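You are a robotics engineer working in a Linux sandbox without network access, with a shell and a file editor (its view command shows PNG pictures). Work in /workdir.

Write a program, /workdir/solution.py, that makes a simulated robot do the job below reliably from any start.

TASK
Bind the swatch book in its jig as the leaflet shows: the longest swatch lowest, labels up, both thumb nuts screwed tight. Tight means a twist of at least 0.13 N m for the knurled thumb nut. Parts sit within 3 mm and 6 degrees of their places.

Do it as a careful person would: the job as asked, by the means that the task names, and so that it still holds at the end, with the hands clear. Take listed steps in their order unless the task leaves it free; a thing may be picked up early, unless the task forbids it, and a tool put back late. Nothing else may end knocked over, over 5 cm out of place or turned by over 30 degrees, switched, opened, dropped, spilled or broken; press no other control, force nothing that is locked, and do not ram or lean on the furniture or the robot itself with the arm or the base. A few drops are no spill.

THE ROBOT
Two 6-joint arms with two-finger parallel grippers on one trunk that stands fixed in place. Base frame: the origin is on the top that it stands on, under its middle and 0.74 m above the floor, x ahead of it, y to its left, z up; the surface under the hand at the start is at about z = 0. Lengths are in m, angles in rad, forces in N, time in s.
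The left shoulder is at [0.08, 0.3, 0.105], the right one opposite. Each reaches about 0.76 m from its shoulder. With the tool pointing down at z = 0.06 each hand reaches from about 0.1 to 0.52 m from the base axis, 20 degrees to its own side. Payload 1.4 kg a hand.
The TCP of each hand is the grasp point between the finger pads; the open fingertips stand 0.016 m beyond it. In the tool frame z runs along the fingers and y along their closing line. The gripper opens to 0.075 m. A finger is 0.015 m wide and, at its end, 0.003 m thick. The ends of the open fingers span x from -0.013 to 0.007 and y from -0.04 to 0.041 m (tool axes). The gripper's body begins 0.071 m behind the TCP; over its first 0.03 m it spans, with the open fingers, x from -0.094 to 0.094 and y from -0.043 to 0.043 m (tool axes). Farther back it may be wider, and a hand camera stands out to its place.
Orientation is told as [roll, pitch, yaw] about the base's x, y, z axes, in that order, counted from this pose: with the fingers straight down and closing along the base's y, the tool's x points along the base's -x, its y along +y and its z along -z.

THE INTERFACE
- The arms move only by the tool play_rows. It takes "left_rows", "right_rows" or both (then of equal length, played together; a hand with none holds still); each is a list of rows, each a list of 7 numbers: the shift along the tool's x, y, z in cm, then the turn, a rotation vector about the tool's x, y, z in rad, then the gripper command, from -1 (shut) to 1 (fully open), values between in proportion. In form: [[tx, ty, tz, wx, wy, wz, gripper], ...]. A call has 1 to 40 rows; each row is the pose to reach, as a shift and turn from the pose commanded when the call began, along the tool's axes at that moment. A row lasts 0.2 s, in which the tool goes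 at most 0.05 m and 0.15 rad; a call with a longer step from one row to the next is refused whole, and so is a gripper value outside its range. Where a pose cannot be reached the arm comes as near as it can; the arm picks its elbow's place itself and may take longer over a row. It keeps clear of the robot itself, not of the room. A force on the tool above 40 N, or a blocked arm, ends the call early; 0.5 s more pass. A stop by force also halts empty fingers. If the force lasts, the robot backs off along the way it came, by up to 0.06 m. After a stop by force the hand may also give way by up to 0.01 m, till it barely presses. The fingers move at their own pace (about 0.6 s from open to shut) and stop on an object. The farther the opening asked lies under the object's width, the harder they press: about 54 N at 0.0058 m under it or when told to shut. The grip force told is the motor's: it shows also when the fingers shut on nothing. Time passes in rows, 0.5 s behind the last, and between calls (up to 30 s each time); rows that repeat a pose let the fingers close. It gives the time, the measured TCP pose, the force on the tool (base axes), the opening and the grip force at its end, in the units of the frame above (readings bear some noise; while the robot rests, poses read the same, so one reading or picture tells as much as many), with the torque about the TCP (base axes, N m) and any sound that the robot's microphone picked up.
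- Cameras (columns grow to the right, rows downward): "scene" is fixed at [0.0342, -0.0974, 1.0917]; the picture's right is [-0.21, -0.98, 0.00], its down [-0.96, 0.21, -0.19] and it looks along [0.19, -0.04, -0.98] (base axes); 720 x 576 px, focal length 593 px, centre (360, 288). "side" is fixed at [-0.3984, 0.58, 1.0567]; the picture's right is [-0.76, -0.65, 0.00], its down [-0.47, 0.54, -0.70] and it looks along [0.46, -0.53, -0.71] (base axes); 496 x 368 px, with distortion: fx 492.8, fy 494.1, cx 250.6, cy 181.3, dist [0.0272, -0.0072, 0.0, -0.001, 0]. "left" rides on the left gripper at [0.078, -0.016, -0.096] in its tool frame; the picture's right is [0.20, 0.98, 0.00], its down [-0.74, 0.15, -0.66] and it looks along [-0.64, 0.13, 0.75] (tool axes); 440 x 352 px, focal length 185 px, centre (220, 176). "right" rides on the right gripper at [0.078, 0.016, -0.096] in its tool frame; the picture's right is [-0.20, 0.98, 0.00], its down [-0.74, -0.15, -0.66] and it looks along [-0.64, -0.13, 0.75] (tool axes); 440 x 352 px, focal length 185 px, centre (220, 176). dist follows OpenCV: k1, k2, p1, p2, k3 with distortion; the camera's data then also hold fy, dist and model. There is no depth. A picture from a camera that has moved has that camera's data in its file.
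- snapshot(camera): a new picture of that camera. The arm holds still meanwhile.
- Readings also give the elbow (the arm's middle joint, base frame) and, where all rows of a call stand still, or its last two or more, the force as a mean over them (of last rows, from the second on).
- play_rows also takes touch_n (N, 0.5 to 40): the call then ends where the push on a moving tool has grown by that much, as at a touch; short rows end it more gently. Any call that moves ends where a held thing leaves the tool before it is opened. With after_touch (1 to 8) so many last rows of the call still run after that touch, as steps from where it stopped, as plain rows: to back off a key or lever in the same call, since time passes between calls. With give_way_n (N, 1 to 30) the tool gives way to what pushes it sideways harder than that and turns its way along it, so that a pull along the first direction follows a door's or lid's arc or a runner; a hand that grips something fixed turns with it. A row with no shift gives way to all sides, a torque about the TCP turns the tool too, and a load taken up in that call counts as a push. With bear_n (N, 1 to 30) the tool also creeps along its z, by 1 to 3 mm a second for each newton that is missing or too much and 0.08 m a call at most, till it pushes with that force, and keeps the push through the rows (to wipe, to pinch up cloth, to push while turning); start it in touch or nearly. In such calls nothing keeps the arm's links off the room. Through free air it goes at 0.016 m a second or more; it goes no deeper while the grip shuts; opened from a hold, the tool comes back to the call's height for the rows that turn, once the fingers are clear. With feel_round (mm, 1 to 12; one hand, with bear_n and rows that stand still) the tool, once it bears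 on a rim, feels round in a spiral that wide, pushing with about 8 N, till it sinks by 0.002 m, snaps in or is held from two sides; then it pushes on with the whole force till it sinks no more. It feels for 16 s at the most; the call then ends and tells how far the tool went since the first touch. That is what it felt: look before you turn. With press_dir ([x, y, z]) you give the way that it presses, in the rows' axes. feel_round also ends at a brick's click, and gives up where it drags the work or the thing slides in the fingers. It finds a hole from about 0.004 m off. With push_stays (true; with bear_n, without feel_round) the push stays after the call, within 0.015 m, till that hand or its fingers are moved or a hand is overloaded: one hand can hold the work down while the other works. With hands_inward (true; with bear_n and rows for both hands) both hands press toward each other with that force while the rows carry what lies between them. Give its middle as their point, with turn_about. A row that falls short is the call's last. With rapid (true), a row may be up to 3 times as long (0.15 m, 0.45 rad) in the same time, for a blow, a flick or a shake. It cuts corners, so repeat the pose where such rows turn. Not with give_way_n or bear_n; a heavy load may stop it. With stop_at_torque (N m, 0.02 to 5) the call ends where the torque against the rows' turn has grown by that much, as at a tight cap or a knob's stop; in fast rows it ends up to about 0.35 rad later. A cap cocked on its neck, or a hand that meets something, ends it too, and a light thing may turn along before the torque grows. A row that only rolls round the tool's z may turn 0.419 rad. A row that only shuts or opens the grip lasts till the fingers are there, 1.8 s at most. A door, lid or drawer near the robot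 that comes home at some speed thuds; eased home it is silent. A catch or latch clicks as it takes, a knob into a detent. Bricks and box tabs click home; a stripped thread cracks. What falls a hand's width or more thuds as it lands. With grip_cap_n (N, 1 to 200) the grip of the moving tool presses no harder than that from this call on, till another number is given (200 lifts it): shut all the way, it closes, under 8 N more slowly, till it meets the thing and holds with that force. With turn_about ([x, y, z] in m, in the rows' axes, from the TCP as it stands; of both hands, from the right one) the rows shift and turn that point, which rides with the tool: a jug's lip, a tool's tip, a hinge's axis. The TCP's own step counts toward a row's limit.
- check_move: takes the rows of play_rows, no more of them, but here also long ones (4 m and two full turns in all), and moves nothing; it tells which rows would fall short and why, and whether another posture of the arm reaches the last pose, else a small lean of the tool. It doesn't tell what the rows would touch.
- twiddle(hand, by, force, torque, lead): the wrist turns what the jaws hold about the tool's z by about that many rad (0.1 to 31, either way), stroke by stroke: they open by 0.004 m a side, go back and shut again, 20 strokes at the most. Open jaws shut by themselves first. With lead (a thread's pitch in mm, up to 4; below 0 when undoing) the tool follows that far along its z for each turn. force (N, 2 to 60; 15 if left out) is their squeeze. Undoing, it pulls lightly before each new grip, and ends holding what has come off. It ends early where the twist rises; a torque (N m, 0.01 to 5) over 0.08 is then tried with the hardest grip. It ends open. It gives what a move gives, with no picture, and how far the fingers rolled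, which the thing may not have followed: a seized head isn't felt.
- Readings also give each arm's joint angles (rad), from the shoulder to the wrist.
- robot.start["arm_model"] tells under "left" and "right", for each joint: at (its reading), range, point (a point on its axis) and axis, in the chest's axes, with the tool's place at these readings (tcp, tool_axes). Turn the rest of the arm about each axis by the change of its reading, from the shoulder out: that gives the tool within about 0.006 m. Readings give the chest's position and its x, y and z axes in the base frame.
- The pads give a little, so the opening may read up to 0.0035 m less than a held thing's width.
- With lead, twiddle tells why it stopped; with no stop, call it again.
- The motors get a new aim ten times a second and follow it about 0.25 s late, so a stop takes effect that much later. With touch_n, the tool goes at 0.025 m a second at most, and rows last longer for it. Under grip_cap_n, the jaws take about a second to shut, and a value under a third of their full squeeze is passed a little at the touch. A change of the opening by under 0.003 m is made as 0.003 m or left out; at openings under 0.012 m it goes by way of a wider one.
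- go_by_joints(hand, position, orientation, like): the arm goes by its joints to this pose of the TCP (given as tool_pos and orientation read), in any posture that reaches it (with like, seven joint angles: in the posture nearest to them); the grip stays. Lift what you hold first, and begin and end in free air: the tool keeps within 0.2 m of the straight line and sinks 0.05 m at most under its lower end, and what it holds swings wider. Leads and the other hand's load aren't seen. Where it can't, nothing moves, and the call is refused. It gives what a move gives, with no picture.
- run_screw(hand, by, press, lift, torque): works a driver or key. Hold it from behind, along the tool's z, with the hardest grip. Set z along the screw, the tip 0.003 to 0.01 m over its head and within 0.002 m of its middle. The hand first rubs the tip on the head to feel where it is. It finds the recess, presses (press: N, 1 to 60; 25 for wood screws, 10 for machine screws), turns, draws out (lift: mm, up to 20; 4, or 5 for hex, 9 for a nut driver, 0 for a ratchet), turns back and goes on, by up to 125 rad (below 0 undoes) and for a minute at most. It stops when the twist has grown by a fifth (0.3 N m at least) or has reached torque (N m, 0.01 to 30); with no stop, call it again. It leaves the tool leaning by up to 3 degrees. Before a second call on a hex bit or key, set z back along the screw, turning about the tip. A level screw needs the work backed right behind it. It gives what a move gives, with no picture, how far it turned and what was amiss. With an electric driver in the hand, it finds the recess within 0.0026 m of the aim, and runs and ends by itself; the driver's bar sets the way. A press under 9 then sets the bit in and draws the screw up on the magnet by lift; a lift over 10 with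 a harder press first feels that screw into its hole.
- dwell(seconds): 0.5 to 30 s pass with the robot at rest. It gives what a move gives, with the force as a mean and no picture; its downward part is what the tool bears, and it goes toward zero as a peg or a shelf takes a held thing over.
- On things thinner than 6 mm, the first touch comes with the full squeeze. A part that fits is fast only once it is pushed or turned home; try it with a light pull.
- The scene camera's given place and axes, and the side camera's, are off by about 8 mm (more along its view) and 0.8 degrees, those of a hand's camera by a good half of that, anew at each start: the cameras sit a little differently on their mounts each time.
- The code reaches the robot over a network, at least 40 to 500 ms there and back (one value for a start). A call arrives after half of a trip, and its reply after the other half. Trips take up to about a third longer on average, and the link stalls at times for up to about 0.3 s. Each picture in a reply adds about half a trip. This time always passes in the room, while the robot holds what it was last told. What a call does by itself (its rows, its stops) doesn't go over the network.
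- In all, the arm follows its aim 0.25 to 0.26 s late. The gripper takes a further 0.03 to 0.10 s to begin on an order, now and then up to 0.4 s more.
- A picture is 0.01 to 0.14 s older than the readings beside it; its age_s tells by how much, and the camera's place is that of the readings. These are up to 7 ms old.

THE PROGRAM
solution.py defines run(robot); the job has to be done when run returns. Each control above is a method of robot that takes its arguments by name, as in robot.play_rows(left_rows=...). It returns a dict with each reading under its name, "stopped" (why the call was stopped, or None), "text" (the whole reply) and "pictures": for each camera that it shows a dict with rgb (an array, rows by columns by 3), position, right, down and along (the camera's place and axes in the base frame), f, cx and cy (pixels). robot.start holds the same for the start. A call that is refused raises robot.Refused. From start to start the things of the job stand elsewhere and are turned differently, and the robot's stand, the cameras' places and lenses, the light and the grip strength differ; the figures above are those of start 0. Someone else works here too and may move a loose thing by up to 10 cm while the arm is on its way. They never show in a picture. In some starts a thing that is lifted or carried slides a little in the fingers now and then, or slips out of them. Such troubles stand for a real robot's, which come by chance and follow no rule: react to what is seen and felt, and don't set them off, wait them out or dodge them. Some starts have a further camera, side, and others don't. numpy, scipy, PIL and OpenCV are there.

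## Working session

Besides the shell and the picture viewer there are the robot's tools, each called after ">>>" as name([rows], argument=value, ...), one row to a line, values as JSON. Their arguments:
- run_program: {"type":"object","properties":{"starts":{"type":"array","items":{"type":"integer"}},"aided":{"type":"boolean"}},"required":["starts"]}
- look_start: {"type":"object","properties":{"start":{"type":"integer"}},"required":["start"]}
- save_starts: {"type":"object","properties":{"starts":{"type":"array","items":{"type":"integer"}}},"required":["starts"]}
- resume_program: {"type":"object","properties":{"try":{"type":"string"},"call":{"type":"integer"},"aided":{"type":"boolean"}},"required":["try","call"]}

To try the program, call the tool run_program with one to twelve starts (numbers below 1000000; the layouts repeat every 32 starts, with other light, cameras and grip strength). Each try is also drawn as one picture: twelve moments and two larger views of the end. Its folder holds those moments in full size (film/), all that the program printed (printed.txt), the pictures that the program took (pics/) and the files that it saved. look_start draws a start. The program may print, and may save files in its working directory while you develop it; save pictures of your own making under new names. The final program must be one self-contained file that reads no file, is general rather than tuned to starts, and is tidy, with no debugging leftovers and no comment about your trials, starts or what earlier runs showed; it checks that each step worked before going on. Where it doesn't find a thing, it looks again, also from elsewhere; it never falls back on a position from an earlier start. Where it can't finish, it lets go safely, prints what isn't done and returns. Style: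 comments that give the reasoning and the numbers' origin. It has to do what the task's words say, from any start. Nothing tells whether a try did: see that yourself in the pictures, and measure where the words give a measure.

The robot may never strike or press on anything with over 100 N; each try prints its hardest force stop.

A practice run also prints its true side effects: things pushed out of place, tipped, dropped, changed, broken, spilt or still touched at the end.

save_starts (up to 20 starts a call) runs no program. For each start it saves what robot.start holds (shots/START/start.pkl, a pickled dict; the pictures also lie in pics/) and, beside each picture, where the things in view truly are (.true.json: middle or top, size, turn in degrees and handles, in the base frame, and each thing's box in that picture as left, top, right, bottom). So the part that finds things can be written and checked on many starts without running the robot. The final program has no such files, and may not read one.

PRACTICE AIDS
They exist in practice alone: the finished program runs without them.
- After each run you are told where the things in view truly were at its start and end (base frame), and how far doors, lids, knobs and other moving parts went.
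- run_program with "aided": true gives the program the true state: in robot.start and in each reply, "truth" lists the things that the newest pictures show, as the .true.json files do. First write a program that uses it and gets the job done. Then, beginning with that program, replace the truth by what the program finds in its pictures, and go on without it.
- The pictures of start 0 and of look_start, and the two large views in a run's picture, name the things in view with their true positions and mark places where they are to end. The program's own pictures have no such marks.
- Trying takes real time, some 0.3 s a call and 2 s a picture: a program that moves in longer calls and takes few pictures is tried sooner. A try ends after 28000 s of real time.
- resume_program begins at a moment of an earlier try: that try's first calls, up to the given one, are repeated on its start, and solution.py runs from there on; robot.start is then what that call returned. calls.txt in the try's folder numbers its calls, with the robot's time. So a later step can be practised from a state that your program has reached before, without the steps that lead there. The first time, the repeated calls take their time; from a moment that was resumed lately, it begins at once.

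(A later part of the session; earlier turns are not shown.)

```bash
cd /workdir && cat src/base.py src/view.py src/parts.py
```

```text
from collections import namedtuple
from contextlib import suppress
from copy import copy
from math import acos, asin, atan2, cos, hypot, pi, radians, sin

import cv2
import numpy as np
from scipy.spatial.transform import Rotation


def rot_x(a):
    c, s = cos(a), sin(a)
    return np.array([[1, 0, 0], [0, c, -s], [0, s, c]])


def rot_y(a):
    c, s = cos(a), sin(a)
    return np.array([[c, 0, s], [0, 1, 0], [-s, 0, c]])


def rot_z(a):
    c, s = cos(a), sin(a)
    return np.array([[c, -s, 0], [s, c, 0], [0, 0, 1]])


def rot(vector):
    return cv2.Rodrigues(np.asarray(vector, float))[0]


def rotvec(R):
    return Rotation.from_matrix(R).as_rotvec()


def pose(R=None, p=(0, 0, 0)):
    T = np.eye(4)
    if R is not None:
        T[:3, :3] = R
    T[:3, 3] = p
    return T


def flat(x, y, z, yaw=0.0):
    return pose(rot_z(yaw), (x, y, z))


def inv(T):
    return pose(T[:3, :3].T, -T[:3, :3].T @ T[:3, 3])


def apply(T, points):
    return np.asarray(points, float) @ T[:3, :3].T + T[:3, 3]


def moved(T, d):
    """T shifted by d[:3] and turned about its own origin by d[3:], both in the outer axes."""
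    return pose(rot(d[3:]) @ T[:3, :3], T[:3, 3] + d[:3])


def raised(T, dz):
    return pose(T[:3, :3], T[:3, 3] + [0, 0, dz])


def difference(A, B):
    """The d for which moved(B, d) is A."""
    return np.r_[A[:3, 3] - B[:3, 3], rotvec(A[:3, :3] @ B[:3, :3].T)]


def yaw_of(T):
    return atan2(T[1, 0], T[0, 0])


def wrap(a):
    return (a + pi) % (2 * pi) - pi


DOWN = np.diag([-1.0, 1.0, -1.0])
FLANGE = np.array([[0, 0, 1.0], [0, 1, 0], [-1, 0, 0]])
UPPER, FORE, BEND, LINK = 264.0, hypot(245, 60), atan2(60, 245), 74.0
TCP = np.array([44.0, 0.0, 166.3])
LOW = np.array([-2.58, -1.536, -1.536, -1.536, -1.536, -2.059])
HIGH = np.array([2.58, 2.059, 1.483, 1.536, 1.536, 2.059])


def chain(side, q):
    """Axis and place of each joint, and the tool's pose."""
    R = rot_z(q[0])
    axes, places = [R[:, 2], R[:, 1], R[:, 1], R[:, 1]], [np.array([60.0, 300.0 * side, 105.0])]
    places.append(places[-1] + 20 * R[:, 0])
    R = R @ rot_y(q[1])
    places.append(places[-1] + UPPER * R[:, 2])
    R = R @ rot_y(q[2])
    places.append(places[-1] + R @ [245.0, 0.0, 60.0])
    R = R @ rot_y(q[3])
    places += [places[-1] + LINK * R[:, 0]] * 2
    axes.append(R[:, 2])
    R = R @ rot_z(q[4]) @ rot_x(q[5])
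    axes.append(R[:, 0])
    R = R @ FLANGE
    return np.array(axes), np.array(places), pose(R, places[-1] + R @ TCP)


def forward(side, q):
    return chain(side, q)[2]


def inverse(side, T):
    """Joint angles for a tool pose, elbow up, ranges not checked; None if it is too far."""
    R = T[:3, :3]
    w = T[:3, 3] - R @ TCP - [60, 300 * side, 105]
    q0 = atan2(w[1], w[0])
    L = rot_z(-q0) @ R @ FLANGE.T
    pitch = atan2(-L[2, 0], L[0, 0])
    r, z = hypot(w[0], w[1]) - 20 - LINK * cos(pitch), w[2] + LINK * sin(pitch)
    d = hypot(r, z)
    if not 50 < d < UPPER + FORE - 1:
        return None
    up = atan2(z, r) + acos((UPPER ** 2 + d * d - FORE ** 2) / (2 * UPPER * d))
    q1 = pi / 2 - up
    q2 = BEND - atan2(z - UPPER * sin(up), r - UPPER * cos(up)) - q1
    return np.array([q0, q1, q2, pitch - q1 - q2, asin(np.clip(L[1, 0], -1, 1)), atan2(-L[1, 2], L[1, 1])])


def margin(q):
    """How far the joints are from the ends of their ranges."""
    return -1.0 if q is None else min((q - LOW).min(), (HIGH - q).min())


def tint(shares):
    """Brightness, red against green and green against blue, as logarithms of a colour's shares of the table's."""
    return (np.log(shares + 0.08) @ np.array([[1 / 3, 1, 0], [1 / 3, -1, 1], [1 / 3, 0, -1]])).astype(np.float32)


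class View:
    """A picture with its camera, as an ideal pinhole."""

    def __init__(self, picture, greys):
        self.focal = np.array([picture['f'], picture.get('fy') or picture['f']])
        self.centre = np.array([picture['cx'], picture['cy']]) - 0.5
        self.rgb = np.asarray(picture['rgb'], np.float32)
        self.hidden = np.zeros(self.rgb.shape[:2], np.uint8)
        self.K = np.array([[self.focal[0], 0, self.centre[0]], [0, self.focal[1], self.centre[1]], [0, 0, 1]])
        if np.any(picture.get('dist')):
            lens = np.array(picture['dist'], float)
            self.rgb = cv2.undistort(self.rgb, self.K, lens)
            self.hidden = (cv2.undistort(self.hidden + 255, self.K, lens) < 255).astype(np.uint8)
        self.hidden[:3] = self.hidden[-3:] = self.hidden[:, :3] = self.hidden[:, -3:] = 1
        axes = np.array([picture['right'], picture['down'], picture['along']]).T
        self.T = pose(Rotation.from_matrix(axes).as_matrix(), 1e3 * np.array(picture['position']))
        # The grey table is the white balance. It fills most of the pixels that are about as bright and as tinted as
        # it was in this camera's earlier pictures.
        greys += [] if greys else [self.table_colour()]
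        pixels = self.rgb[::3, ::3].reshape(-1, 3)
        shares = pixels / np.median(greys, axis=0)
        grey = (shares.min(1) > 0.75 * shares.max(1)) & (shares.max(1) > 0.55)
        if grey.mean() > 0.1:
            greys.append(np.median(pixels[grey], axis=0))
        self.tints, self.glare = (tint(rgb / np.median(greys, axis=0)) for rgb in (cv2.GaussianBlur(self.rgb, (0, 0), 0.6), 255))
        self.maps = {}
        self.trace = []  # dev

    def table_colour(self):
        """The commonest hue among the brighter half of the places where the table should show."""
        uv = self.pixel(apply(inv(self.T), at_height(grid(range(100, 600, 8), range(-560, 561, 8)), 0)))
        pixels = self.sample(uv[self.shows(uv)]) + 1
        pixels = pixels[pixels.sum(1) >= 0.6 * np.percentile(pixels.sum(1), 80)]
        hues = np.diff(np.log(pixels), axis=1)
        alike = np.abs(hues[::len(hues) // 200 + 1, None] - hues).max(2) < 0.04
        return np.median(pixels[alike[alike.sum(1).argmax()]], axis=0)

    def pixel(self, points):
        """Where points in the camera's frame show."""
        return points[..., :2] / np.maximum(points[..., 2:], 1.0) * self.focal + self.centre

    def shows(self, uv):
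        h, w = self.hidden.shape
        return self.hidden[np.clip(uv[..., 1], 0, h - 1).astype(int), np.clip(uv[..., 0], 0, w - 1).astype(int)] == 0

    def sample(self, uv):
        return lookup(self.rgb, uv)

    def likeness(self, colours, shade):
        """Per pixel, near 1 for one of these tints. Shade and sheen thin a colour, so strong ones get more room."""
        key = (*colours, shade)
        if key not in self.maps:
            distance = np.inf
            for mean in np.array(colours, np.float32):
                spread = np.array([shade, 0.05 + 0.17 * abs(mean[1:]).max(), 0.06 + 0.2 * abs(mean[2])], np.float32)
                distance = np.minimum(distance, (((self.tints - mean) / spread) ** 2).sum(2))
            self.maps[key] = 1 / (1 + (distance / 4) ** 2)
        return self.maps[key]

    def busy(self):
        """Per pixel, 1 within about 25 mm of a change of tint and 0 on the bare table."""
        if 'busy' not in self.maps:
            size = 2 * int(25 * self.focal[0] / max(self.T[2, 3], 100)) + 1
            window = np.ones((size, size), np.uint8)
            self.maps['busy'] = ((cv2.dilate(self.tints, window) - cv2.erode(self.tints, window)).max(2) > 0.2).astype(np.float32)
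        return self.maps['busy']

    def hide(self, T, points, grow=2):
        """Marks what a convex thing at the pose T (camera frame) covers."""
        X = apply(T, points)
        if X[:, 2].max() < 10:
            return
        # Corners behind the lens are drawn forward along the thing till they are in front of it.
        front, behind = X[X[:, 2] >= 10], X[X[:, 2] < 10]
        cuts = [a + (b - a) * (a[2] - 10) / (a[2] - b[2]) for a in front for b in behind]
        hull = cv2.convexHull(np.round(self.pixel(np.array([*front, *cuts]))).astype(np.int32))
        cv2.fillConvexPoly(self.hidden, hull, 1)
        cv2.polylines(self.hidden, [hull], True, 1, 2 * grow + 1)


def lookup(image, uv):
    """Bilinear samples of an image, for an array of places of any shape."""
    count = np.size(uv) // 2
    # OpenCV takes fewer than 32767 places to a row.
    places = np.zeros((count // 1024 + 1, 1024, 2), np.float32)
    places.reshape(-1, 2)[:count] = np.reshape(uv, (-1, 2))
    values = cv2.remap(image, places, None, cv2.INTER_LINEAR, borderMode=cv2.BORDER_REPLICATE)
    return values.reshape((-1,) + image.shape[2:])[:count].reshape(np.shape(uv)[:-1] + image.shape[2:])


def find_edges(view, uv, normal, reach):
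    """Offset of the colour step next to each point, along its normal, its strength and its bright side."""
    steps = np.arange(-reach - 2.5, reach + 2.6, 0.5)
    line = uv[:, None] + steps[:, None] * normal[:, None]
    along = normal[:, None, ::-1] * [-0.7, 0.7]
    profile = (view.sample(line - along) + view.sample(line) + view.sample(line + along)) / 3
    slope = np.linalg.norm(profile[:, 4:] - profile[:, :-4], axis=2)
    peak = (slope[:, 1:-1] >= slope[:, :-2]) & (slope[:, 1:-1] >= slope[:, 2:])
    # Among clear steps the nearest one wins, so that a stronger step further off does not capture the point.
    merit = peak * slope[:, 1:-1] / (slope[:, 1:-1] + 40) * np.exp(-0.5 * (steps[3:-3] / reach) ** 2)
    rows, best = np.arange(len(uv)), merit.argmax(1)
    strength = slope[rows, best + 1] * (merit.max(1) > 0)
    # Lenses blur in linear light, so the step's middle is found there.
    window = np.clip(best[:, None] + np.arange(-2, 9), 0, len(steps) - 1)
    light = (profile[rows[:, None], window] / 255) ** 2.2
    before, after = light[:, :2].mean(1), light[:, -2:].mean(1)
    level = (light * ((after - before) / (after + before + 0.004) ** 2)[:, None]).sum(2)
    rise = level[:, 2:] - level[:, :-2]
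    rise = np.maximum(rise - 0.35 * rise.max(1, keepdims=True), 0) + 1e-12
    bright = np.tanh(4 * (after - before).sum(1) / (after + before + 0.004).sum(1))
    return (rise * steps[window][:, 1:-1]).sum(1) / rise.sum(1), strength, bright


def nominal_mount(side):
    along = np.array([-0.6428, 0.1332 * side, 0.7544])
    right = np.array([along[1], -along[0], 0]) / hypot(*along[:2])
    return pose(Rotation.from_matrix(np.array([right, np.cross(along, right), along]).T).as_matrix(), (78.2, -16.2 * side, -96.5))


# ---------------------------------------------------------------------------------------------- parts
# A part's frame has its origin on its underside midway between the two holes, and x towards the binding end.
HOLES = np.array([[-22.5, 0.0], [22.5, 0.0]])
POST_TOP = 49.6
JIG_TOP, FENCE, PIN_TOP, REST_TOP = 10.0, 5.8, 10.0, 12.0
BOOK_IN_JIG = flat(41.5, 0, JIG_TOP)
WHITE, NAVY, WOOD = [(0.2, 0.01, 0.0)], [(-0.66, -0.03, -0.24)], [(-0.08, 0.19, 0.29)]
BRASS = [(-0.58, 0.25, 0.97), (-0.15, 0.13, 0.75), (0.2, 0.0, 0.47)]


def box_rim(x0, x1, half, step):
    """Points round a rectangle, each with its outward normal: x, y, nx, ny."""
    corners = np.array([[x0, -half], [x1, -half], [x1, half], [x0, half], [x0, -half]], float)
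    return np.vstack([line_rim(a, b, step) for a, b in zip(corners, corners[1:])])


def line_rim(a, b, step):
    length = np.linalg.norm(b - a)
    way = (b - a) / length
    at = np.linspace(2.5, length - 2.5, max(int(length / step), 3))
    return np.c_[a + at[:, None] * way, np.tile([way[1], -way[0]], (len(at), 1))]


def circle_rim(x, y, radius, count):
    a = np.arange(count) * 2 * pi / count
    return np.c_[x + radius * np.cos(a), y + radius * np.sin(a), np.cos(a), np.sin(a)]


def at_height(xy, z):
    return np.c_[np.asarray(xy, float)[:, :2], np.broadcast_to(z, len(xy))]


def grid(xs, ys):
    return np.array([(x, y) for x in xs for y in ys], float)


class Part:
    """A flat part with two holes. Subclasses change the outline and the marks."""

    two_ended, turns, freedom = True, (0, pi), np.ones(6)
    # The angle by which a part that lies the wrong way up has to be tipped before it topples.
    tip = 0.0

    def __init__(self, name, x0, x1, width, thick, colours, shade=0.28):
        self.name, self.x0, self.x1, self.half, self.thick = name, x0, x1, width / 2, thick
        self.upright, self.widths = self, (width,)
        self.colours, self.shade = colours, shade
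        # A part as grey as the table is told from it by its edges and holes alone.
        self.pale = colours[0][0] > -0.5 and np.abs(colours[0][1:]).max() < 0.1
        self.rim = box_rim(x0, x1, self.half, 4.0)
        self.bores, self.rings = [circle_rim(x, y, 3.6, 16) for x, y in HOLES], []
        self.face = grid(np.linspace(x0 + 20, x1 - 5, 8), np.array([-0.6, -0.3, 0.3, 0.6]) * self.half)
        self.spots = HOLES
        self.marks, self.print = [], None
        self.grips, self.reach_below = (0, -12, -30, -50), 1.5
        self.guides = at_height(HOLES, 0)

    def __eq__(self, other):
        """A part stays the same part whichever way up it lies."""
        return isinstance(other, Part) and self.name == other.name

    def __hash__(self):
        return hash(self.name)

    def face_down(self):
        """The card on its face. It is taken by one end and stood on the other; it topples from 3 degrees past upright."""
        card = copy(self)
        card.tip, card.marks, card.grips = radians(98), [], (self.x0 + 6, self.x1 - 6) + self.grips
        return card

    def covers(self, T, points, room):
        """Which of the points lie over or under the part at the pose T."""
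        x, y, _ = apply(inv(T), points).T
        return (x > self.x0 - room) & (x < self.x1 + room) & (np.abs(y) < self.half + room)

    def bears(self, T, other, U):
        """Whether most of another part, at the pose U, lies over this one at the pose T."""
        return self.covers(T, apply(U, at_height(other.face, 0)), 0).mean() > 0.4

    def corners(self, top=None):
        xy = grid((self.x0, self.x1), (-self.half, self.half))
        return np.vstack([at_height(xy, 0), at_height(xy, top or self.thick)])

    def hulls(self):
        return [self.corners()]

    def probes(self, poses, gap):
        """Points just inside the rim, just outside it, and on the face: where the colours are read."""
        rim = self.rim[::max(len(self.rim) // 36, 1)]
        return [at_height(xy, self.thick) for xy in (rim[:, :2] - gap * rim[:, 2:], rim[:, :2] + gap * rim[:, 2:], self.face)]

    def outline(self, eye):
        """Edge points, their directions and, where a side wall shows, the wall's upper edge."""
        def facing(rim):
            sight = eye[:2] - rim[:, :2]
            return (sight * rim[:, 2:]).sum(1) / np.hypot(*sight.T)

        # Seen at a slant a hole is a lens between its near upper and its far lower rim; the lens's corners are left out.
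        walled = np.vstack([self.rim] + [(bore * [1, 1, -1, -1])[np.abs(facing(bore)) > 0.5] for bore in self.bores])
        rim = np.vstack([walled] + self.rings)
        upper = at_height(rim, self.thick)
        points = upper.copy()
        points[:len(walled)][facing(walled) > 0, 2] = 0
< truncated lines 355-411 >
...ints)


class Board(Part):
    def __init__(self):
        super().__init__('back board', -142.5, 59.5, 60, 3.6, NAVY)
        self.spots = np.array([[49.5, 0.0]])
        self.bores = [circle_rim(*self.spots[0], 4.0, 16)]
        self.marks = [(at_height(HOLES, 46), BRASS)]
        self.grips, self.reach_below = (-40, -20, -60, -5, -78), 1.2
        self.guides = at_height(grid((-130, 49.5), (0,)), 0)

    def hulls(self):
        return [self.corners()] + [np.array([(x + dx, y + dy, z) for dx, dy in grid((-3, 3), (-3, 3)) for z in (0, POST_TOP)])
                                   for x, y in HOLES]

    def outline(self, eye):
        return [np.vstack(both) for both in zip(super().outline(eye), Posts(self.thick).outline(eye))]


class Nut(Part):
    # No picture tells how it is turned, and hardly how it is tilted, so these angles are kept fixed.
    two_ended, turns, freedom = False, np.arange(12) * pi / 6, np.repeat((1, 0.001), 3)

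    def __init__(self, name):
        # Under the hand its bright top mirrors the black gripper and turns brown.
        super().__init__(name, -9.85, 9.85, 19.7, 13, BRASS + [(-1.2, 0.24, 0.9), (-1.7, 0.25, 0.78)], 0.3)
        self.rim, self.bores, self.spots = circle_rim(0, 0, 9.85, 28), [], np.zeros((0, 2))
        self.face = np.vstack([circle_rim(0, 0, 5.5, 8)[:, :2], [[0, 0]]])
        self.grips, self.reach_below, self.guides = (0,), -4.0, np.zeros((1, 3))

    def face_down(self):
        """The nut with its bore up. By its proportions it topples on to its side from 57 degrees."""
        nut = copy(self)
        nut.tip = radians(72)
        return nut

    def glinting(self, glare):
        """The nut as it looks from where its top mirrors a lamp: from pale yellow to the camera's brightest white."""
        nut = copy(self)
        nut.colours, nut.shade, nut.pale = list(map(tuple, np.linspace(glare, BRASS[2], 3))), 0.1, True
        return nut

    def probes(self, poses, gap):
        # It is nearly as tall as it is wide: its outline runs along the near lower rim and the far upper one.
        eyes = -np.einsum('nji,nj->ni', poses[:, :3, :2], poses[:, :3, 3])
        up = np.sign(self.half - eyes @ self.rim[:, 2:].T)[..., None] * [0, 0, 1]
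        # Its knurled wall is dark, so the inner points keep well away from the outline.
        return [at_height(self.rim[:, 2:] * (self.half + step), self.thick / 2) + up * (self.thick / 2 + step)
                for step in (-min(1.8 * gap, 5.5), gap / 2 + 1.5)] + [at_height(self.face, self.thick / 2)]

    def outline(self, eye):
        points, ways, _ = super().outline(eye)
        # Both rims are chamfered.
        points[:, 2] = np.clip(points[:, 2], 0.7, self.thick - 0.7)
        return points, ways, points


class NutOnSide(Part):
    """A nut that lies on its knurl, with its bore towards x. It topples on to that face from 33 degrees."""

    two_ended, turns, freedom, tip = False, np.arange(4) * pi / 2, np.array([1, 1, 1, 0.001, 0.001, 1]), radians(60)

    def __init__(self, nut):
        super().__init__(nut.name, -nut.thick / 2, nut.thick / 2, 2 * nut.half, 2 * nut.half, nut.colours, nut.shade)
        self.upright, self.widths, self.face, self.spots = nut, (2 * nut.half, nut.thick), nut.face, nut.spots
        self.grips, self.reach_below, self.guides = (0,), -5.0, nut.guides

    def probes(self, poses, gap):
        return [points + [0, 0, self.half - self.x1] for points in self.upright.probes(poses, gap)]

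    def outline(self, eye):
        # A point of a rim is on the outline where just one of the face and the knurl beside it is in sight.
        middle, radial = np.array([0, 0, self.half]), at_height(circle_rim(0, 0, 1, 20), 0)[:, [2, 0, 1]]
        sight = eye - middle
        knurl = radial @ sight > self.half
        ends = [(self.x1 - 0.7) * end * np.eye(3)[0] + self.half * radial[knurl != (end * sight[0] > self.x1)] for end in (1, -1)]
        angles = atan2(sight[2], sight[1]) + np.array([-1, 1]) * acos(min(self.half / hypot(*sight[1:]), 1))
        lines = np.array([(x, self.half * cos(a), self.half * sin(a)) for a in angles for x in np.linspace(-4.5, 4.5, 5)])
        points = np.vstack(ends + [lines]) + middle
        return points, np.vstack([np.cross([1, 0, 0], np.vstack(ends)) / self.half, np.tile([1, 0, 0], (len(lines), 1))]), points


class Jig(Part):
    """Its frame has its origin under its middle, and x towards the pin."""

    two_ended = False

    def __init__(self):
        super().__init__('jig', -120.65, 120.65, 103.3, JIG_TOP, WOOD)
        self.spots = grid((-111.1, 111.1), (-45.2, 45.2))
        self.bores, self.rings = [], [circle_rim(x, y, 4.2, 12) for x, y in self.spots]
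        self.face = grid(np.linspace(-100, 100, 12), (-44, 44))


class Leaflet(Part):
    """An A3 sheet on a slant. Its frame has its origin on the middle of its lower edge, and x up the sheet."""

    two_ended = False
    SLANT = pose(rot_y(-radians(59.2)), (0, 0, 2))

    def __init__(self):
        super().__init__('leaflet', 0, 297, 420, 0.5, WHITE)
        self.bores, self.spots = [], np.zeros((0, 2))
        self.face = self.rim[:, :2] - 4 * self.rim[:, 2:]


class Fingers:
    """The outline of the two fingers in the tool's frame."""

    # x, distance outwards from the pad, z: from the far foot of the pad over the tip to the back of the finger.
    LINE = np.array([[-44.6, 1.6, -29.8], [-6.1, -0.4, 13.6], [6.6, 0.1, 15.8],
                     [6.6, 3.0, 14.4], [6.9, 7.5, -12.2], [7.0, 21.4, -45.8]])
    HULL = np.vstack([LINE, [[-70, 0, -58], [8, -0.5, -60], [8, 25, -54], [8, 23, -75]]])

    def __init__(self, opening):
        self.opening = opening

    def both(self, points):
        return [points * [1, side, 1] + [0, side * self.opening / 2, 0] for side in (1, -1)]

    def outline(self, eye=None):
        points, ways = [], []
        for line, side in zip(self.both(self.LINE), (1, -1)):
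            for a, b, count in zip(line, line[1:], (14, 3, 1, 6, 12)):
                points.append(a + np.linspace(0, 1, count + 2)[1:-1, None] * (b - a))
                ways.append(np.tile(side * (b - a) / np.linalg.norm(b - a), (count, 1)))
        return np.vstack(points), np.vstack(ways), np.vstack(points)


SWATCHES = [Swatch('black', 172, (-0.87, 0.02, -0.04)), Swatch('blue', 160, (-0.42, -0.26, -0.52)),
            Swatch('green', 148, (-0.58, -0.53, 0.35)), Swatch('red', 136, (-0.58, 0.94, -0.1)),
            Swatch('orange', 124, (-0.35, 0.53, 0.6)), Swatch('yellow', 112, (-0.25, 0.14, 0.97)),
            Swatch('pink', 100, (0.02, 0.35, -0.16)), Swatch('white', 88, WHITE[0], 0.2)]
BOARD, POSTS, HEADER, STRIP, JIG, LEAFLET = Board(), Posts(0), Header(), Strip(), Jig(), Leaflet()
NUTS = [Nut('first thumb nut'), Nut('second thumb nut')]
STACK = SWATCHES + [HEADER, STRIP]
# Strong colours are found first and then left out, so that they can't be taken for the dull ones.
SEARCH_ORDER = SWATCHES[1:7] + [BOARD, SWATCHES[0], SWATCHES[7], HEADER, STRIP] + NUTS


# ---------------------------------------------------------------------------------------------- finding
def score(view, part, poses, gap=3.0):
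    """How well the part fits the picture at each pose (camera frame): 0 to 1."""
    def seen(points):
        x, y, z = np.moveaxis(points, -1, 0).astype(np.float32)
        u, v, depth = (row[:, :1] * x + row[:, 1:2] * y + row[:, 2:3] * z + row[:, 3:] for row in projection)
        uv = cv2.merge([u / np.maximum(depth, 1), v / np.maximum(depth, 1)])
        return uv, cv2.remap(view.hidden, uv, None, cv2.INTER_NEAREST, borderValue=1) == 0

    def contrast(a, b):
        d = cv2.transform(np.square(lookup(view.tints, a) - lookup(view.tints, b)), np.ones((1, 3)))
        return d / (d + 0.1 ** 2)

    def mean(values, ok, doubt, unseen):
        return ((values * ok).sum(1) + doubt * unseen) / (ok.sum(1) + doubt)

    projection = np.einsum('ij,njk->ink', view.K, poses[:, :3]).astype(np.float32)
    like = view.likeness(part.colours, part.shade)
    (inner, ok_inner), (outer, ok_outer), (face, ok_face) = map(seen, part.probes(poses, gap))
    edge = lookup(like, inner) * contrast(inner, outer)
    if not part.pale:
        edge *= 1 - 0.7 * lookup(like, outer)
    total = 0.55 * mean(edge, ok_inner & ok_outer, 0.15 * edge.shape[1], 0.2)
    total += 0.25 * mean(lookup(like, face), ok_face, 1, 0.2)
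    weight = 0.8
    if len(part.spots):
        spot, ok_spot = seen(at_height(part.spots, part.thick))
        beside = [contrast(spot, seen(at_height(part.spots + way, part.thick))[0]) for way in ([-7, 0], [0, -6], [0, 6])]
        share = 0.35 if part.pale else 0.15
        total += share * mean(np.min(beside, axis=0), ok_spot, 0.2, 0.4)
        weight += share
    for points, colour in part.marks:
        mark, ok_mark = seen(points)
        total += 0.12 * mean(lookup(view.likeness(colour, 0.45), mark), ok_mark, 0.2, 0.4)
        weight += 0.12
    return total / weight


def shaken(poses, steps):
    """Poses moved by steps along and about their own axes."""
    D = np.tile(np.eye(4), (len(steps), 1, 1))
    D[:, :3, :3] = Rotation.from_rotvec(steps[:, 3:]).as_matrix()
    D[:, :3, 3] = steps[:, :3]
    return poses @ D


def climb(view, part, poses, spread, rounds=12, tries=40):
    """Improves each pose by ever smaller random steps; returns scores and poses, best first."""
    rng = np.random.default_rng(0)
    for k in range(rounds):
        steps = rng.normal(size=(len(poses), tries, 6)) * spread * 0.8 ** k * rng.uniform(0.2, 1, (len(poses), tries, 1))
        steps[:, 0] = 0
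        trial = shaken(np.repeat(poses, tries, 0), steps.reshape(-1, 6))
        scores = score(view, part, trial, 4.0 if k < rounds // 3 else 2.5).reshape(len(poses), tries)
        poses = trial[scores.argmax(1) + tries * np.arange(len(poses))]
    order = np.argsort(-scores.max(1))
    return scores.max(1)[order], poses[order]


def search(view, camera, part, z, around=None):
    """Looks for a part lying at about height z, all over the table or within 130 mm of a place.

    Gives (score, pose in the base frame) for the best places, best first."""
    step = 4.0 if part.half < 12 else 7.0
    if around is None:
        middles = grid(np.arange(-40, 760, step), np.arange(-800, 800, step))
    else:
        middles = grid(np.arange(-130, 131, step), np.arange(-130, 131, step))
        middles = middles[np.hypot(*middles.T) <= 130] + around[:2]
    to_camera = inv(camera)
    # A place is worth a try if the colour there is right, or if it is out of sight and the rest may show.
    ring = middles[:, None] + circle_rim(0, 0, 0.5 * part.half, 6)[:, :2]
    uv = view.pixel(apply(to_camera, np.dstack([ring, np.full(ring.shape[:2], z + part.thick)])))
    ok = view.shows(uv)
    keep = (np.where(ok, lookup(view.likeness(part.colours, part.shade), uv), 0.5 * (around is not None)).mean(1) > 0.3)
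    if part.pale:
        keep &= np.where(ok, lookup(view.busy(), uv), 1).mean(1) > 0.5
    middles = middles[keep]
    yaws = [0.0] if part in NUTS else np.arange(0, pi, min(0.26, 16 / (part.x1 - part.x0)))
    ends = (0, pi) if part.two_ended else (0,)
    if not len(middles):
        return []
    from_middle = flat(-(part.x0 + part.x1) / 2, 0, 0)
    scores, turns = np.zeros(len(middles)), np.zeros(len(middles))
    for yaw in yaws:
        for first in range(0, len(middles), 4000):
            some = slice(first, first + 4000)
            poses = np.tile(flat(0, 0, z, yaw), (len(middles[some]), 1, 1))
            poses[:, :2, 3] = middles[some]
            trial = score(view, part, to_camera @ poses @ from_middle, step * 0.7)
            turns[some] = np.where(trial > scores[some], yaw, turns[some])
            scores[some] = np.maximum(trial, scores[some])
    starts = []
    while len(starts) < 14 * len(ends) and scores.max() > 0.1:
        k = scores.argmax()
        starts += [to_camera @ flat(*middles[k], z, turns[k] + end) @ from_middle for end in ends]
        scores[np.hypot(*(middles - middles[k]).T) < 1.6 * step] = 0
    if not starts:
        return []
    scores, poses = climb(view, part, np.array(starts), sigmas(5, 0, 0, 0.1) * part.freedom)
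    return [(s, camera @ T) for s, T in zip(scores, poses)]


class Fit:
    """Moves the pose T (camera frame) till the shape's outline lies on the picture's edges.

    It holds the pose, the information H and the gradient g that the edges give there, and how well they agree."""

    def __init__(self, view, shape, T, prior, covariance, reaches=(4, 3, 2, 1.5)):
        self.agree = 0.0
        # A seventh unknown is how far blur and sharpening shift every edge to its bright side: about 0.2 px.
        stiffness = np.pad(np.linalg.inv(covariance), (0, 1))
        bias = 0.0
        for reach in reaches:
            points, ways, upper = shape.outline(inv(T)[:3, 3])
            X = apply(T, points)
            uv = view.pixel(X)
            ok = view.shows(uv) & (X[:, 2] > 20)
            if ok.sum() < 10:
                return
            points, uv = points[ok], uv[ok]
            tangent = view.pixel(X[ok] + 0.1 * ways[ok] @ T[:3, :3].T) - uv
            normal = tangent[:, ::-1] * [-1, 1] / (np.linalg.norm(tangent, axis=1, keepdims=True) + 1e-9)
            offset, strength, bright = find_edges(view, uv, normal, reach)
            # A side wall a pixel or two wide blurs into the edge, and a faint edge is noisy.
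            wall = np.abs(((view.pixel(apply(T, upper[ok])) - uv) * normal).sum(1))
            sigma = np.sqrt(0.25 ** 2 + (0.5 * np.minimum(wall, 2)) ** 2 + (5 / (strength + 1e-3)) ** 2)
            found = uv + offset[:, None] * normal
            for _ in range(3):
                X = apply(T, points)
                miss = ((view.pixel(X) - found) * normal).sum(1) + bias * bright
                pull = normal * view.focal / X[:, 2:]
                pull = np.c_[pull, -(pull * X[:, :2]).sum(1) / X[:, 2]]
                J = np.c_[pull, np.cross(X - T[:3, 3], pull), bright]
                weight = 1 / sigma ** 2 / (1 + (miss / (sigma * reach / 1.5)) ** 2) ** 2
                H, g = J.T @ (J * weight[:, None]), -J.T @ (weight * miss)
                H[6, 6] += 0.2 ** -2
                g[6] -= bias * 0.2 ** -2
                step = np.linalg.solve(H + stiffness, g + stiffness @ np.r_[difference(prior, T), 0])
                T, bias, g = moved(T, step[:6]), bias + step[6], g - H @ step
        self.T, self.H, self.g = T, H[:6, :6] - np.outer(H[6, :6], H[6, :6]) / H[6, 6], g[:6] - H[6, :6] * g[6] / H[6, 6]
        # Edges along and across the part are counted apart: a card slid lengthwise still fits its long sides.
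        good = (np.abs(miss) < 0.4 + 1.2 * np.minimum(sigma, 1)) & (strength > 8)
        shares = np.c_[ways[ok, 1] ** 2, 1 - ways[ok, 1] ** 2]
        self.agree = ((good @ shares + 3 * good.mean()) / (shares.sum(0) + 3)).min()
        view.trace.append((shape, view.pixel(apply(T, points)), good, miss, bias, points))  # dev
```

```bash
cd /workdir && sed -n 95,170p src/parts.py; cat src/belief.py src/arm.py
```

```text
        """Edge points, their directions and, where a side wall shows, the wall's upper edge."""
        def facing(rim):
            sight = eye[:2] - rim[:, :2]
            return (sight * rim[:, 2:]).sum(1) / np.hypot(*sight.T)

        # Seen at a slant a hole is a lens between its near upper and its far lower rim; the lens's corners are left out.
        walled = np.vstack([self.rim] + [(bore * [1, 1, -1, -1])[np.abs(facing(bore)) > 0.5] for bore in self.bores])
        rim = np.vstack([walled] + self.rings)
        upper = at_height(rim, self.thick)
        points = upper.copy()
        points[:len(walled)][facing(walled) > 0, 2] = 0
        return points, np.c_[-rim[:, 3], rim[:, 2], np.zeros(len(rim))], upper


class Swatch(Part):
    def __init__(self, name, length, colour, shade=0.28):
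        super().__init__(name + ' swatch', 35.5 - length, 35.5, 54, 4, [colour], shade)
        self.marks = [(at_height(grid((self.x0 + 4, self.x0 + 10), (-20, -12, -4)), 4), WHITE)]
        # Points on the label, the way from there to the plain face, and the share of them that has to stand out.
        self.print = grid(self.x0 + np.arange(4.5, 8), np.arange(-20, -1)), (10, 0), 0.5


class Header(Part):
    two_ended = False

    def __init__(self):
        super().__init__('header card', -35.5, 35.5, 56, 3, NAVY)
        self.grips = (0, -12, 12)
        self.face = np.vstack([grid(np.linspace(-12, 12, 5), (-6, 0, 6)), grid((-31, 31), np.linspace(-22, 22, 5))])
        # Of its two lines of print only the one at -y is long enough to reach these ends.
        self.print, self.print_ends = [(grid(xs, (-21, -19, -17)), (0, 9), 0.3)
                                       for xs in (range(-18, 19), (-24.5, -23.5, 24, 25))]


class Strip(Part):
    two_ended = False

    def __init__(self):
        super().__init__('binding strip', -34, 34, 18, 4, [(-0.1, 0.02, 0.0)], 0.5)
        self.grips = (0,)
        self.face = grid(np.linspace(-15, 15, 6), (-4, 0, 4))

    def by_ends(self):
        """The strip as it is taken where there is no room at its sides, such as between the ribs of its rest."""
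        strip = copy(self)
        strip.turns, strip.widths = (pi / 2, -pi / 2), (self.x1 - self.x0,)
        return strip


class Posts(Part):
    """The board's brass posts, whose tips stay in sight when the swatches hide the board."""

    def __init__(self, foot):
        super().__init__('back board', -25, 25, 5, POST_TOP, BRASS)
        self.foot = foot

    def outline(self, eye):
        points, ways = [], []
        for x, y in HOLES:
            away = atan2(y - eye[1], x - eye[0])
            for a in (away + pi / 2, away - pi / 2):
                for z in np.linspace(self.foot + 3, POST_TOP - 1.5, 6):
                    points.append((x + 2.5 * cos(a), y + 2.5 * sin(a), z))
                    ways.append((0, 0, 1))
            for a in away + np.linspace(-0.7, 0.7, 4):
                points.append((x + 1.9 * cos(a), y + 1.9 * sin(a), POST_TOP))
                ways.append((-sin(a), cos(a), 0))
        return np.array(points), np.array(ways, float), np.array(points)


class Board(Part):
    def __init__(self):
        super().__init__('back board', -142.5, 59.5, 60, 3.6, NAVY)
        self.spots = np.array([[49.5, 0.0]])
        self.bores = [circle_rim(*self.spots[0], 4.0, 16)]
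        self.marks = [(at_height(HOLES, 46), BRASS)]


# ---------------------------------------------------------------------------------------------- estimation
class Belief:
    """One Kalman filter over all that is uncertain: the arms' errors, the cameras' places and the parts' poses.

    Entries are poses (errors as in moved) or plain vectors. As they share one covariance, a close look at one
    part also corrects the arm, the scene camera and every part that only the scene camera has seen."""

    def __init__(self):
        self.mean, self.place, self.P = {}, {}, np.zeros((0, 0))

    def __getitem__(self, name):
        return self.mean[name]

    def restart(self, name, mean, sigma):
        if name not in self.place:
            self.place[name] = np.arange(len(self.P), len(self.P) + len(sigma))
            self.P = np.pad(self.P, (0, len(sigma)))
        self.mean[name] = mean
        self.loosen(name, sigma, 0.0)

    def loosen(self, name, sigma, keep=1.0):
        at = self.place[name]
        self.P[at] *= np.reshape(keep, (-1, 1))
        self.P[:, at] *= keep
        self.P[at, at] += np.square(sigma)

    @staticmethod
    def _changed(mean, error):
        return moved(mean, error) if mean.ndim == 2 else mean + error

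    def _slope(self, predict, names):
        value, columns = predict(), []
        for name in names:
            mean = self.mean[name]
            for step in 1e-4 * np.eye(len(self.place[name])):
                self.mean[name] = self._changed(mean, step)
                other = predict()
                turn = other[:3, :3] @ value[:3, :3].T
                columns.append([*(other[:3, 3] - value[:3, 3]), *((turn - turn.T)[[2, 0, 1], [1, 2, 0]] / 2)])
            self.mean[name] = mean
        return value, np.array(columns).T / 1e-4, np.concatenate([self.place[name] for name in names])

    def spread(self, predict, names):
        """The pose that predict() makes of the named entries, and its covariance."""
        value, J, at = self._slope(predict, names)
        return value, J @ self.P[np.ix_(at, at)] @ J.T

    def learn(self, predict, names, fit, gate=35):
        """Takes in that predict() was measured by the fit, unless its chi squared is beyond the gate."""
        noise = np.linalg.inv(fit.H + np.diag(sigmas(300, 300, 3, 3) ** -2.0))
        # Neighbouring edge points share their errors, so the fit is trusted less than it claims.
        seen, extra, noise = fit.T, noise @ fit.g, 2 * noise + np.diag(sigmas(0.12, 0.2, 0.002, 0.0015) ** 2)
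        before, error = dict(self.mean), np.zeros(len(self.P))
        for _ in range(3):
            value, J, at = self._slope(predict, names)
            innovation = difference(seen, value) + extra + J @ error[at]
            inverse_s = np.linalg.inv(J @ self.P[np.ix_(at, at)] @ J.T + noise)
            gain = self.P[:, at] @ J.T @ inverse_s
            error = gain @ innovation
            self.mean = {name: self._changed(mean, error[self.place[name]]) for name, mean in before.items()}
            if np.abs(extra - innovation)[3:].max() < 0.015:
                break
        self.surprise = innovation @ inverse_s @ innovation  # dev
        if innovation @ inverse_s @ innovation > gate:
            self.mean = before
            return False
        self.P -= gain @ J @ self.P[at]
        self.P = (self.P + self.P.T) / 2
        return True


def sigmas(xy, z, tilt, yaw):
    return np.array([xy, xy, z, tilt, tilt, yaw])


# ---------------------------------------------------------------------------------------------- the arms
class Trouble(Exception):
    """A step went wrong in a way that another try may mend."""


SHOULDER = np.eye(6)[1]


def gravity(axes, places, T):
    """Weight's torque on each joint in N m, from rough link masses: it only has to vary as the true one does."""
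    middles = np.array([(places[1] + places[2]) / 2, (places[2] + places[3]) / 2, (places[3] + places[4]) / 2,
                        places[4] + 20 * T[:3, 2], places[4] + T[:3, :3] @ [10, 0, 80]])
    carried = np.triu(np.ones((6, 5)), -1) * [1.4, 1.0, 0.45, 0.4, 0.7]
    lever = carried @ middles - carried.sum(1, keepdims=True) * places
    return 9.81e-3 * (axes[:, 1] * lever[:, 0] - axes[:, 0] * lever[:, 1])


class Arm:
    """One arm, moved joint by joint, with what is known of its friction and of the errors in its readings."""

    JITTER = np.array([0.5, 0.5, 0.6, 0.7, 0.8, 1.2]) * 1e-3

    def __init__(self, robot, belief, name):
        self.robot, self.belief, self.name = robot, belief, name
        self.side = 1 if name == 'left' else -1
        self.names = self.errors, self.jitter, self.mount = [name + what for what in (' arm', ' jitter', ' camera')]
        # Six errors of the arm's foot, then for each joint its zero, its give under load and half its backlash.
        belief.restart(self.errors, np.r_[np.zeros(18), np.full(6, -0.002)], np.r_[
            5, 5, 5, 0.007, 0.007, 0.001, 0.02, 0.02, 0.02, 0.03, 0.03, 0.06,
            1e-5, 0.001, 0.002, 0.01, 0.01, 0.01, np.full(6, 0.0015)])
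        belief.restart(self.jitter, np.zeros(6), self.JITTER)
        belief.restart(self.mount, nominal_mount(self.side), sigmas(4.5, 4.5, 0.006, 0.006))
        # How far each joint's aim has to lead it, downwards and upwards, before friction lets it move.
        self.band = np.outer((-1, 1), (0.009, 0.017, 0.015, 0.02, 0.02, 0.018))
        self.kick = np.full((2, 6), 0.03)
        self.lean, self.greys, self.grip = np.zeros(6), [], 1.0
        self.q, self.aim, self.held, self.parked = None, None, None, False
        self.read(robot.start)

    def read(self, reply):
        # The joints read to 0.5 mrad, the tool's pose to 0.1 mm and 0.9 mrad: least squares takes the best of both.
        r, side = reply[self.name + '_joint angles'], self.side
        q = np.array([-side * r[0], r[1], r[3] - pi / 2, r[4], side * (r[5] - pi / 2), -side * r[6]])
        turn = Rotation.from_euler('xyz', reply[self.name + '_orientation']).as_matrix()
        axes, places, T = chain(side, q)
        scale = 1 / sigmas(0.1, 0.1, 0.0009, 0.0009)
        J = np.c_[np.cross(axes, T[:3, 3] - places), axes] * scale
        off = difference(pose(turn @ DOWN, 1e3 * np.array(reply[self.name + '_tool_pos'])), T) * scale
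        q = q + np.linalg.solve(J @ J.T + np.eye(6) / 0.0005 ** 2, J @ off)
        if self.q is not None:
            self.lean = self.lean_at(q)
            step = np.abs(q - self.q)
            keep = np.exp(-step.max() / 0.15 - step / 0.05)
            self.belief.mean[self.jitter] = self.belief[self.jitter] * keep
            self.belief.loosen(self.jitter, self.JITTER * np.sqrt(1 - keep ** 2), keep)
        self.q, self.reply, self.opening = q, reply, 1e3 * reply[self.name + '_opening']

    def backlash(self):
        return np.clip(-self.belief[self.errors][18:], 0.001, 0.006)

    def lean_at(self, q):
        """On which flank of its backlash each joint lies (-1 to 1) after a move to q."""
        return np.clip(self.lean + (q - self.q) / self.backlash(), -1, 1)

    def tool(self, q=None, lean=None):
        """Where the tool truly is at these joint readings."""
        q = self.q if q is None else q
        lean = self.lean if lean is None else lean
        errors = self.belief[self.errors]
        give = errors[12:18] * gravity(*chain(self.side, q))
        T = forward(self.side, q + errors[6:12] + give + errors[18:] * lean + self.belief[self.jitter])
        foot = flat(60, 300 * self.side, 0)
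        return moved(foot, errors[:6]) @ inv(foot) @ T

    def camera(self):
        return self.tool() @ self.belief[self.mount]

    def solve(self, T, rounds=3):
        """The joint readings at which the tool is truly at T, or None."""
        ideal = inverse(self.side, T)
        if ideal is None:
            return None
        q = ideal - self.belief[self.errors][6:12]
        for _ in range(rounds):
            now = inverse(self.side, self.tool(q))
            if now is None:
                return None
            q = q + ideal - now
        return q

    def sunk(self, q, depth):
        """q with the shoulder alone turned so that the fingertips go down by depth."""
        for _ in range(4):
            _, places, T = chain(self.side, q)
            lever = (apply(T, [0, 0, 15]) - places[1])[:2] @ [cos(q[0]), sin(q[0])]
            q = q + SHOULDER * depth / 4 / max(lever, 60)
        return q

    def doubt(self, q):
        """Standard deviation of the tool's height at q."""
        return self.belief.spread(lambda: self.tool(q), [self.errors])[1][2, 2] ** 0.5

    def unsure(self):
        """Three standard deviations of the wrist's zeros: a pose planned now may need that much more range."""
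        return 3 * np.sqrt(np.diag(self.belief.P)[self.belief.place[self.errors][9:11]].max())

    def play(self, aims, **options):
        """Plays aims for the joints as rows; tells whether the robot took them all in full."""
        whole = True
        for first in range(0, len(aims), 40):
            some = [np.clip(aim, LOW + 0.005, HIGH - 0.005) for aim in aims[first:first + 40]]
            steps = [inv(forward(self.side, self.aim)) @ forward(self.side, aim) for aim in some]
            rows = [[*(D[:3, 3] / 10).tolist(), *rotvec(D[:3, :3]).tolist(), self.grip] for D in steps]
            try:
                reply = self.robot.play_rows(**{self.name + '_rows': rows}, **options)
            except self.robot.Refused as refusal:
                raise Trouble(f'the {self.name} arm refused a move: {refusal}') from None
            self.read(reply)
            self.aim = some[-1]
            if reply['stopped'] or 'out of reach' in reply['text']:
                whole, short = False, np.abs(self.aim - self.q).max()
                note('SHORT', self.name, short, reply['text'][:150], level=0)  # dev
                self.anchor()
                if reply['stopped'] or short > 0.15:
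                    raise Trouble(f'the {self.name} arm was stopped: {reply["stopped"] or "out of reach"}')
        return whole

    def anchor(self):
        """Rows count from the commanded pose, which no reading tells: a move by joints to a known pose fixes it."""
        self.aim = self.q
        T = forward(self.side, self.q)
        with suppress(self.robot.Refused):
            self.read(self.robot.go_by_joints(
                hand=self.name, position=(T[:3, 3] / 1e3).tolist(), like=list(self.reply[self.name + '_joint angles']),
                orientation=Rotation.from_matrix(T[:3, :3] @ DOWN).as_euler('xyz').tolist()))

    def go(self, q, pace=1.0, touching=False, middle=None):
        """Moves all joints evenly to the readings q, or in a bow through the readings middle.

        Each aim leads by the joint's friction, so that the joint gets there."""
        before = self.q
        way = np.sign(q - before) * (np.abs(q - before) > 0.001)
        lead = np.select([way < 0, way > 0], self.band, self.band.mean(0))
        first, last = before + 0.8 * lead + 0.2 * self.band.mean(0), np.where(way, q, before) + lead
        bow = 0 if middle is None else middle - (before + q) / 2
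        whole = self.play(self.ramp(self.aim, first, 1.5) + self.ramp(first, last, pace, bow) + [last])
        note('   go', (q - before) * 1e3, 'miss', (self.q - q) * 1e3, 'lead', lead * 1e3, level=2)  # dev
        # After a wide swing the joints coast, and where they stop tells little.
        if whole and not touching and np.abs(q - before).max() < 0.8:
            self.learn_friction(self.q - before, way)

    def learn_friction(self, came, asked):
        """A joint that has moved, asked or not, rests at the end of its band; one that stuck has not yet got there."""
        lag, way = self.aim - self.q, np.where(np.abs(came) > 0.005, np.sign(came), asked)
        for joint in np.flatnonzero(way):
            end, band = int(way[joint] > 0), self.band[:, joint]
            band[end] += (0.7 if came[joint] * way[joint] > 0.0015 else 1.0) * (np.clip(lag[joint], -0.05, 0.05) - band[end])
            band[1 - end] = band[end] - way[joint] * np.clip(band[1] - band[0], 0.012, 0.075)

    def follow(self, path):
        """Plays a path of readings, a row each. Each aim leads in the way that its joint is going just then."""
        lead = self.band.mean(0) + np.diff(self.band, axis=0) / 2 * np.tanh(np.gradient(path, axis=0) / 0.0005)
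        self.play(self.ramp(self.aim, path[0] + lead[0], 1.5) + list((path + lead)[1:]))

    def nudge(self, step):
        """Turns joints by a few mrad. Under a steady aim they stick and then jump by 7 to 10 mrad, but a kick of one
        row from the middle of the friction band moves them by 0.45 of what it has beyond a threshold."""
        before, way, end = self.q, np.sign(step), ((step > 0).astype(int), np.arange(6))
        rest = before + self.band.mean(0)
        kick = way * (self.kick[end] + np.abs(step) / 0.45)
        if self.play([rest, rest + kick / max(np.linalg.norm(kick) / 0.13, 1), rest]):
            self.learn_friction((self.q - before) * (way == 0), np.zeros(6))
        short = np.abs(step) - (self.q - before) * way
        note('   nudge', step[3:] * 1e3, 'came', (self.q - before) * 1e3, 'kick', self.kick[end][3:] * 1e3, level=2)  # dev
        self.kick[end] = np.clip(self.kick[end] + np.abs(way) * np.clip(1.4 * short, -0.008, 0.008), 0.01, 0.06)

    def shake(self):
        """Swings the wrist in small loops while the arm bears down as it does. A part that has caught on the chamfer
        of a post or the edge of a fence then slides home, from up to 1.5 mm off."""
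        rest = np.r_[self.aim[:3], self.q[3:] + self.band[:, 3:].mean(0)]
        size = (self.band[1, 3:] - self.band[0, 3:]) / 2 + (0.035, 0.05, 0.025)
        self.play([rest] + [rest + np.r_[0, 0, 0, size * (cos(a), sin(a), cos(1.5 * a))] for a in np.arange(1, 13) * pi / 3] + [rest])

    def ramp(self, a, b, pace, bow=0):
        """Aims from a to b that start and end softly; at pace 1.5 the fastest row is just inside 50 mm and 0.15 rad."""
        poses = [forward(self.side, q) for q in np.linspace(a, b, 9)]
        steps = np.array([difference(A, B) for A, B in zip(poses, poses[1:])])
        size = 8 * max(np.linalg.norm(steps[:, :3], axis=1).max() / 30, np.linalg.norm(steps[:, 3:], axis=1).max() / 0.09)
        count = int(size * pi / 2 / pace) + 1
        shares = (1 - np.cos(pi * np.arange(1, count + 1) / count)) / 2
        return [a + (b - a) * share + 4 * bow * share * (1 - share) for share in shares]

    def open(self, width):
        self.grip = float(np.clip(width / 37.5 - 1, -1, 1))
        self.play([self.aim] * 2)

    def shut(self, force):
        self.grip = -1.0
        self.play([self.aim] * 4, grip_cap_n=force)

    def polar(self, bearing, radius, z, pitch):
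        q = inverse(self.side, pose(rot_y(pitch) @ DOWN, (60 + radius, 300 * self.side, z)))
        return np.r_[bearing, q[1:]]

    def tucked(self, bearing):
        """Drawn in over its foot, the arm can swing round inside the table's edges and above all that lies on it."""
        return self.polar(bearing, 190, 160, -0.1)

    def view(self):
        """A new picture from the hand, with the fingers and the gripper's body marked as hidden."""
        view = View(self.robot.snapshot(camera=self.name)['pictures'][self.name], self.greys)
        T = inv(self.belief[self.mount])
        for hull in Fingers(self.opening).both(Fingers.HULL):
            view.hide(T, hull)
        view.hidden[int(view.pixel(apply(T, [7, 0, -58]))[1]):] = 1
        keep_view(view)  # dev
        return view

    def find_fingers(self):
        """The fingers' outline tells where the camera sits on the hand."""
        view = View(self.robot.snapshot(camera=self.name)['pictures'][self.name], self.greys)
        fingers = Fingers(self.opening)

        def predict():
            return inv(self.belief[self.mount])

        T, S = self.belief.spread(predict, [self.mount])
        points, ways, _ = fingers.outline()
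        X = apply(T, points)
        tangent = view.pixel(X + 0.1 * ways @ T[:3, :3].T) - view.pixel(X)
        normal = 2.5 * tangent[:, ::-1] * [-1, 1] / np.linalg.norm(tangent, axis=1, keepdims=True)
        shifts = np.mgrid[-14:15:1.4, -14:15:1.4, -16:17:2.0].reshape(3, -1).T
        uv = view.pixel(X + shifts[:, None])
        dark = view.likeness([(-0.9, 0, 0)], 0.4)
        shift = shifts[np.abs((lookup(dark, uv + normal) - lookup(dark, uv - normal)).sum(1)).argmax()]
        fit = Fit(view, fingers, moved(T, np.r_[shift, 0, 0, 0]), T, S)
        keep_view(view); note('fingers', self.name, fit.agree)  # dev
        return fit.agree > 0.7 and self.belief.learn(predict, [self.mount], fit)
```

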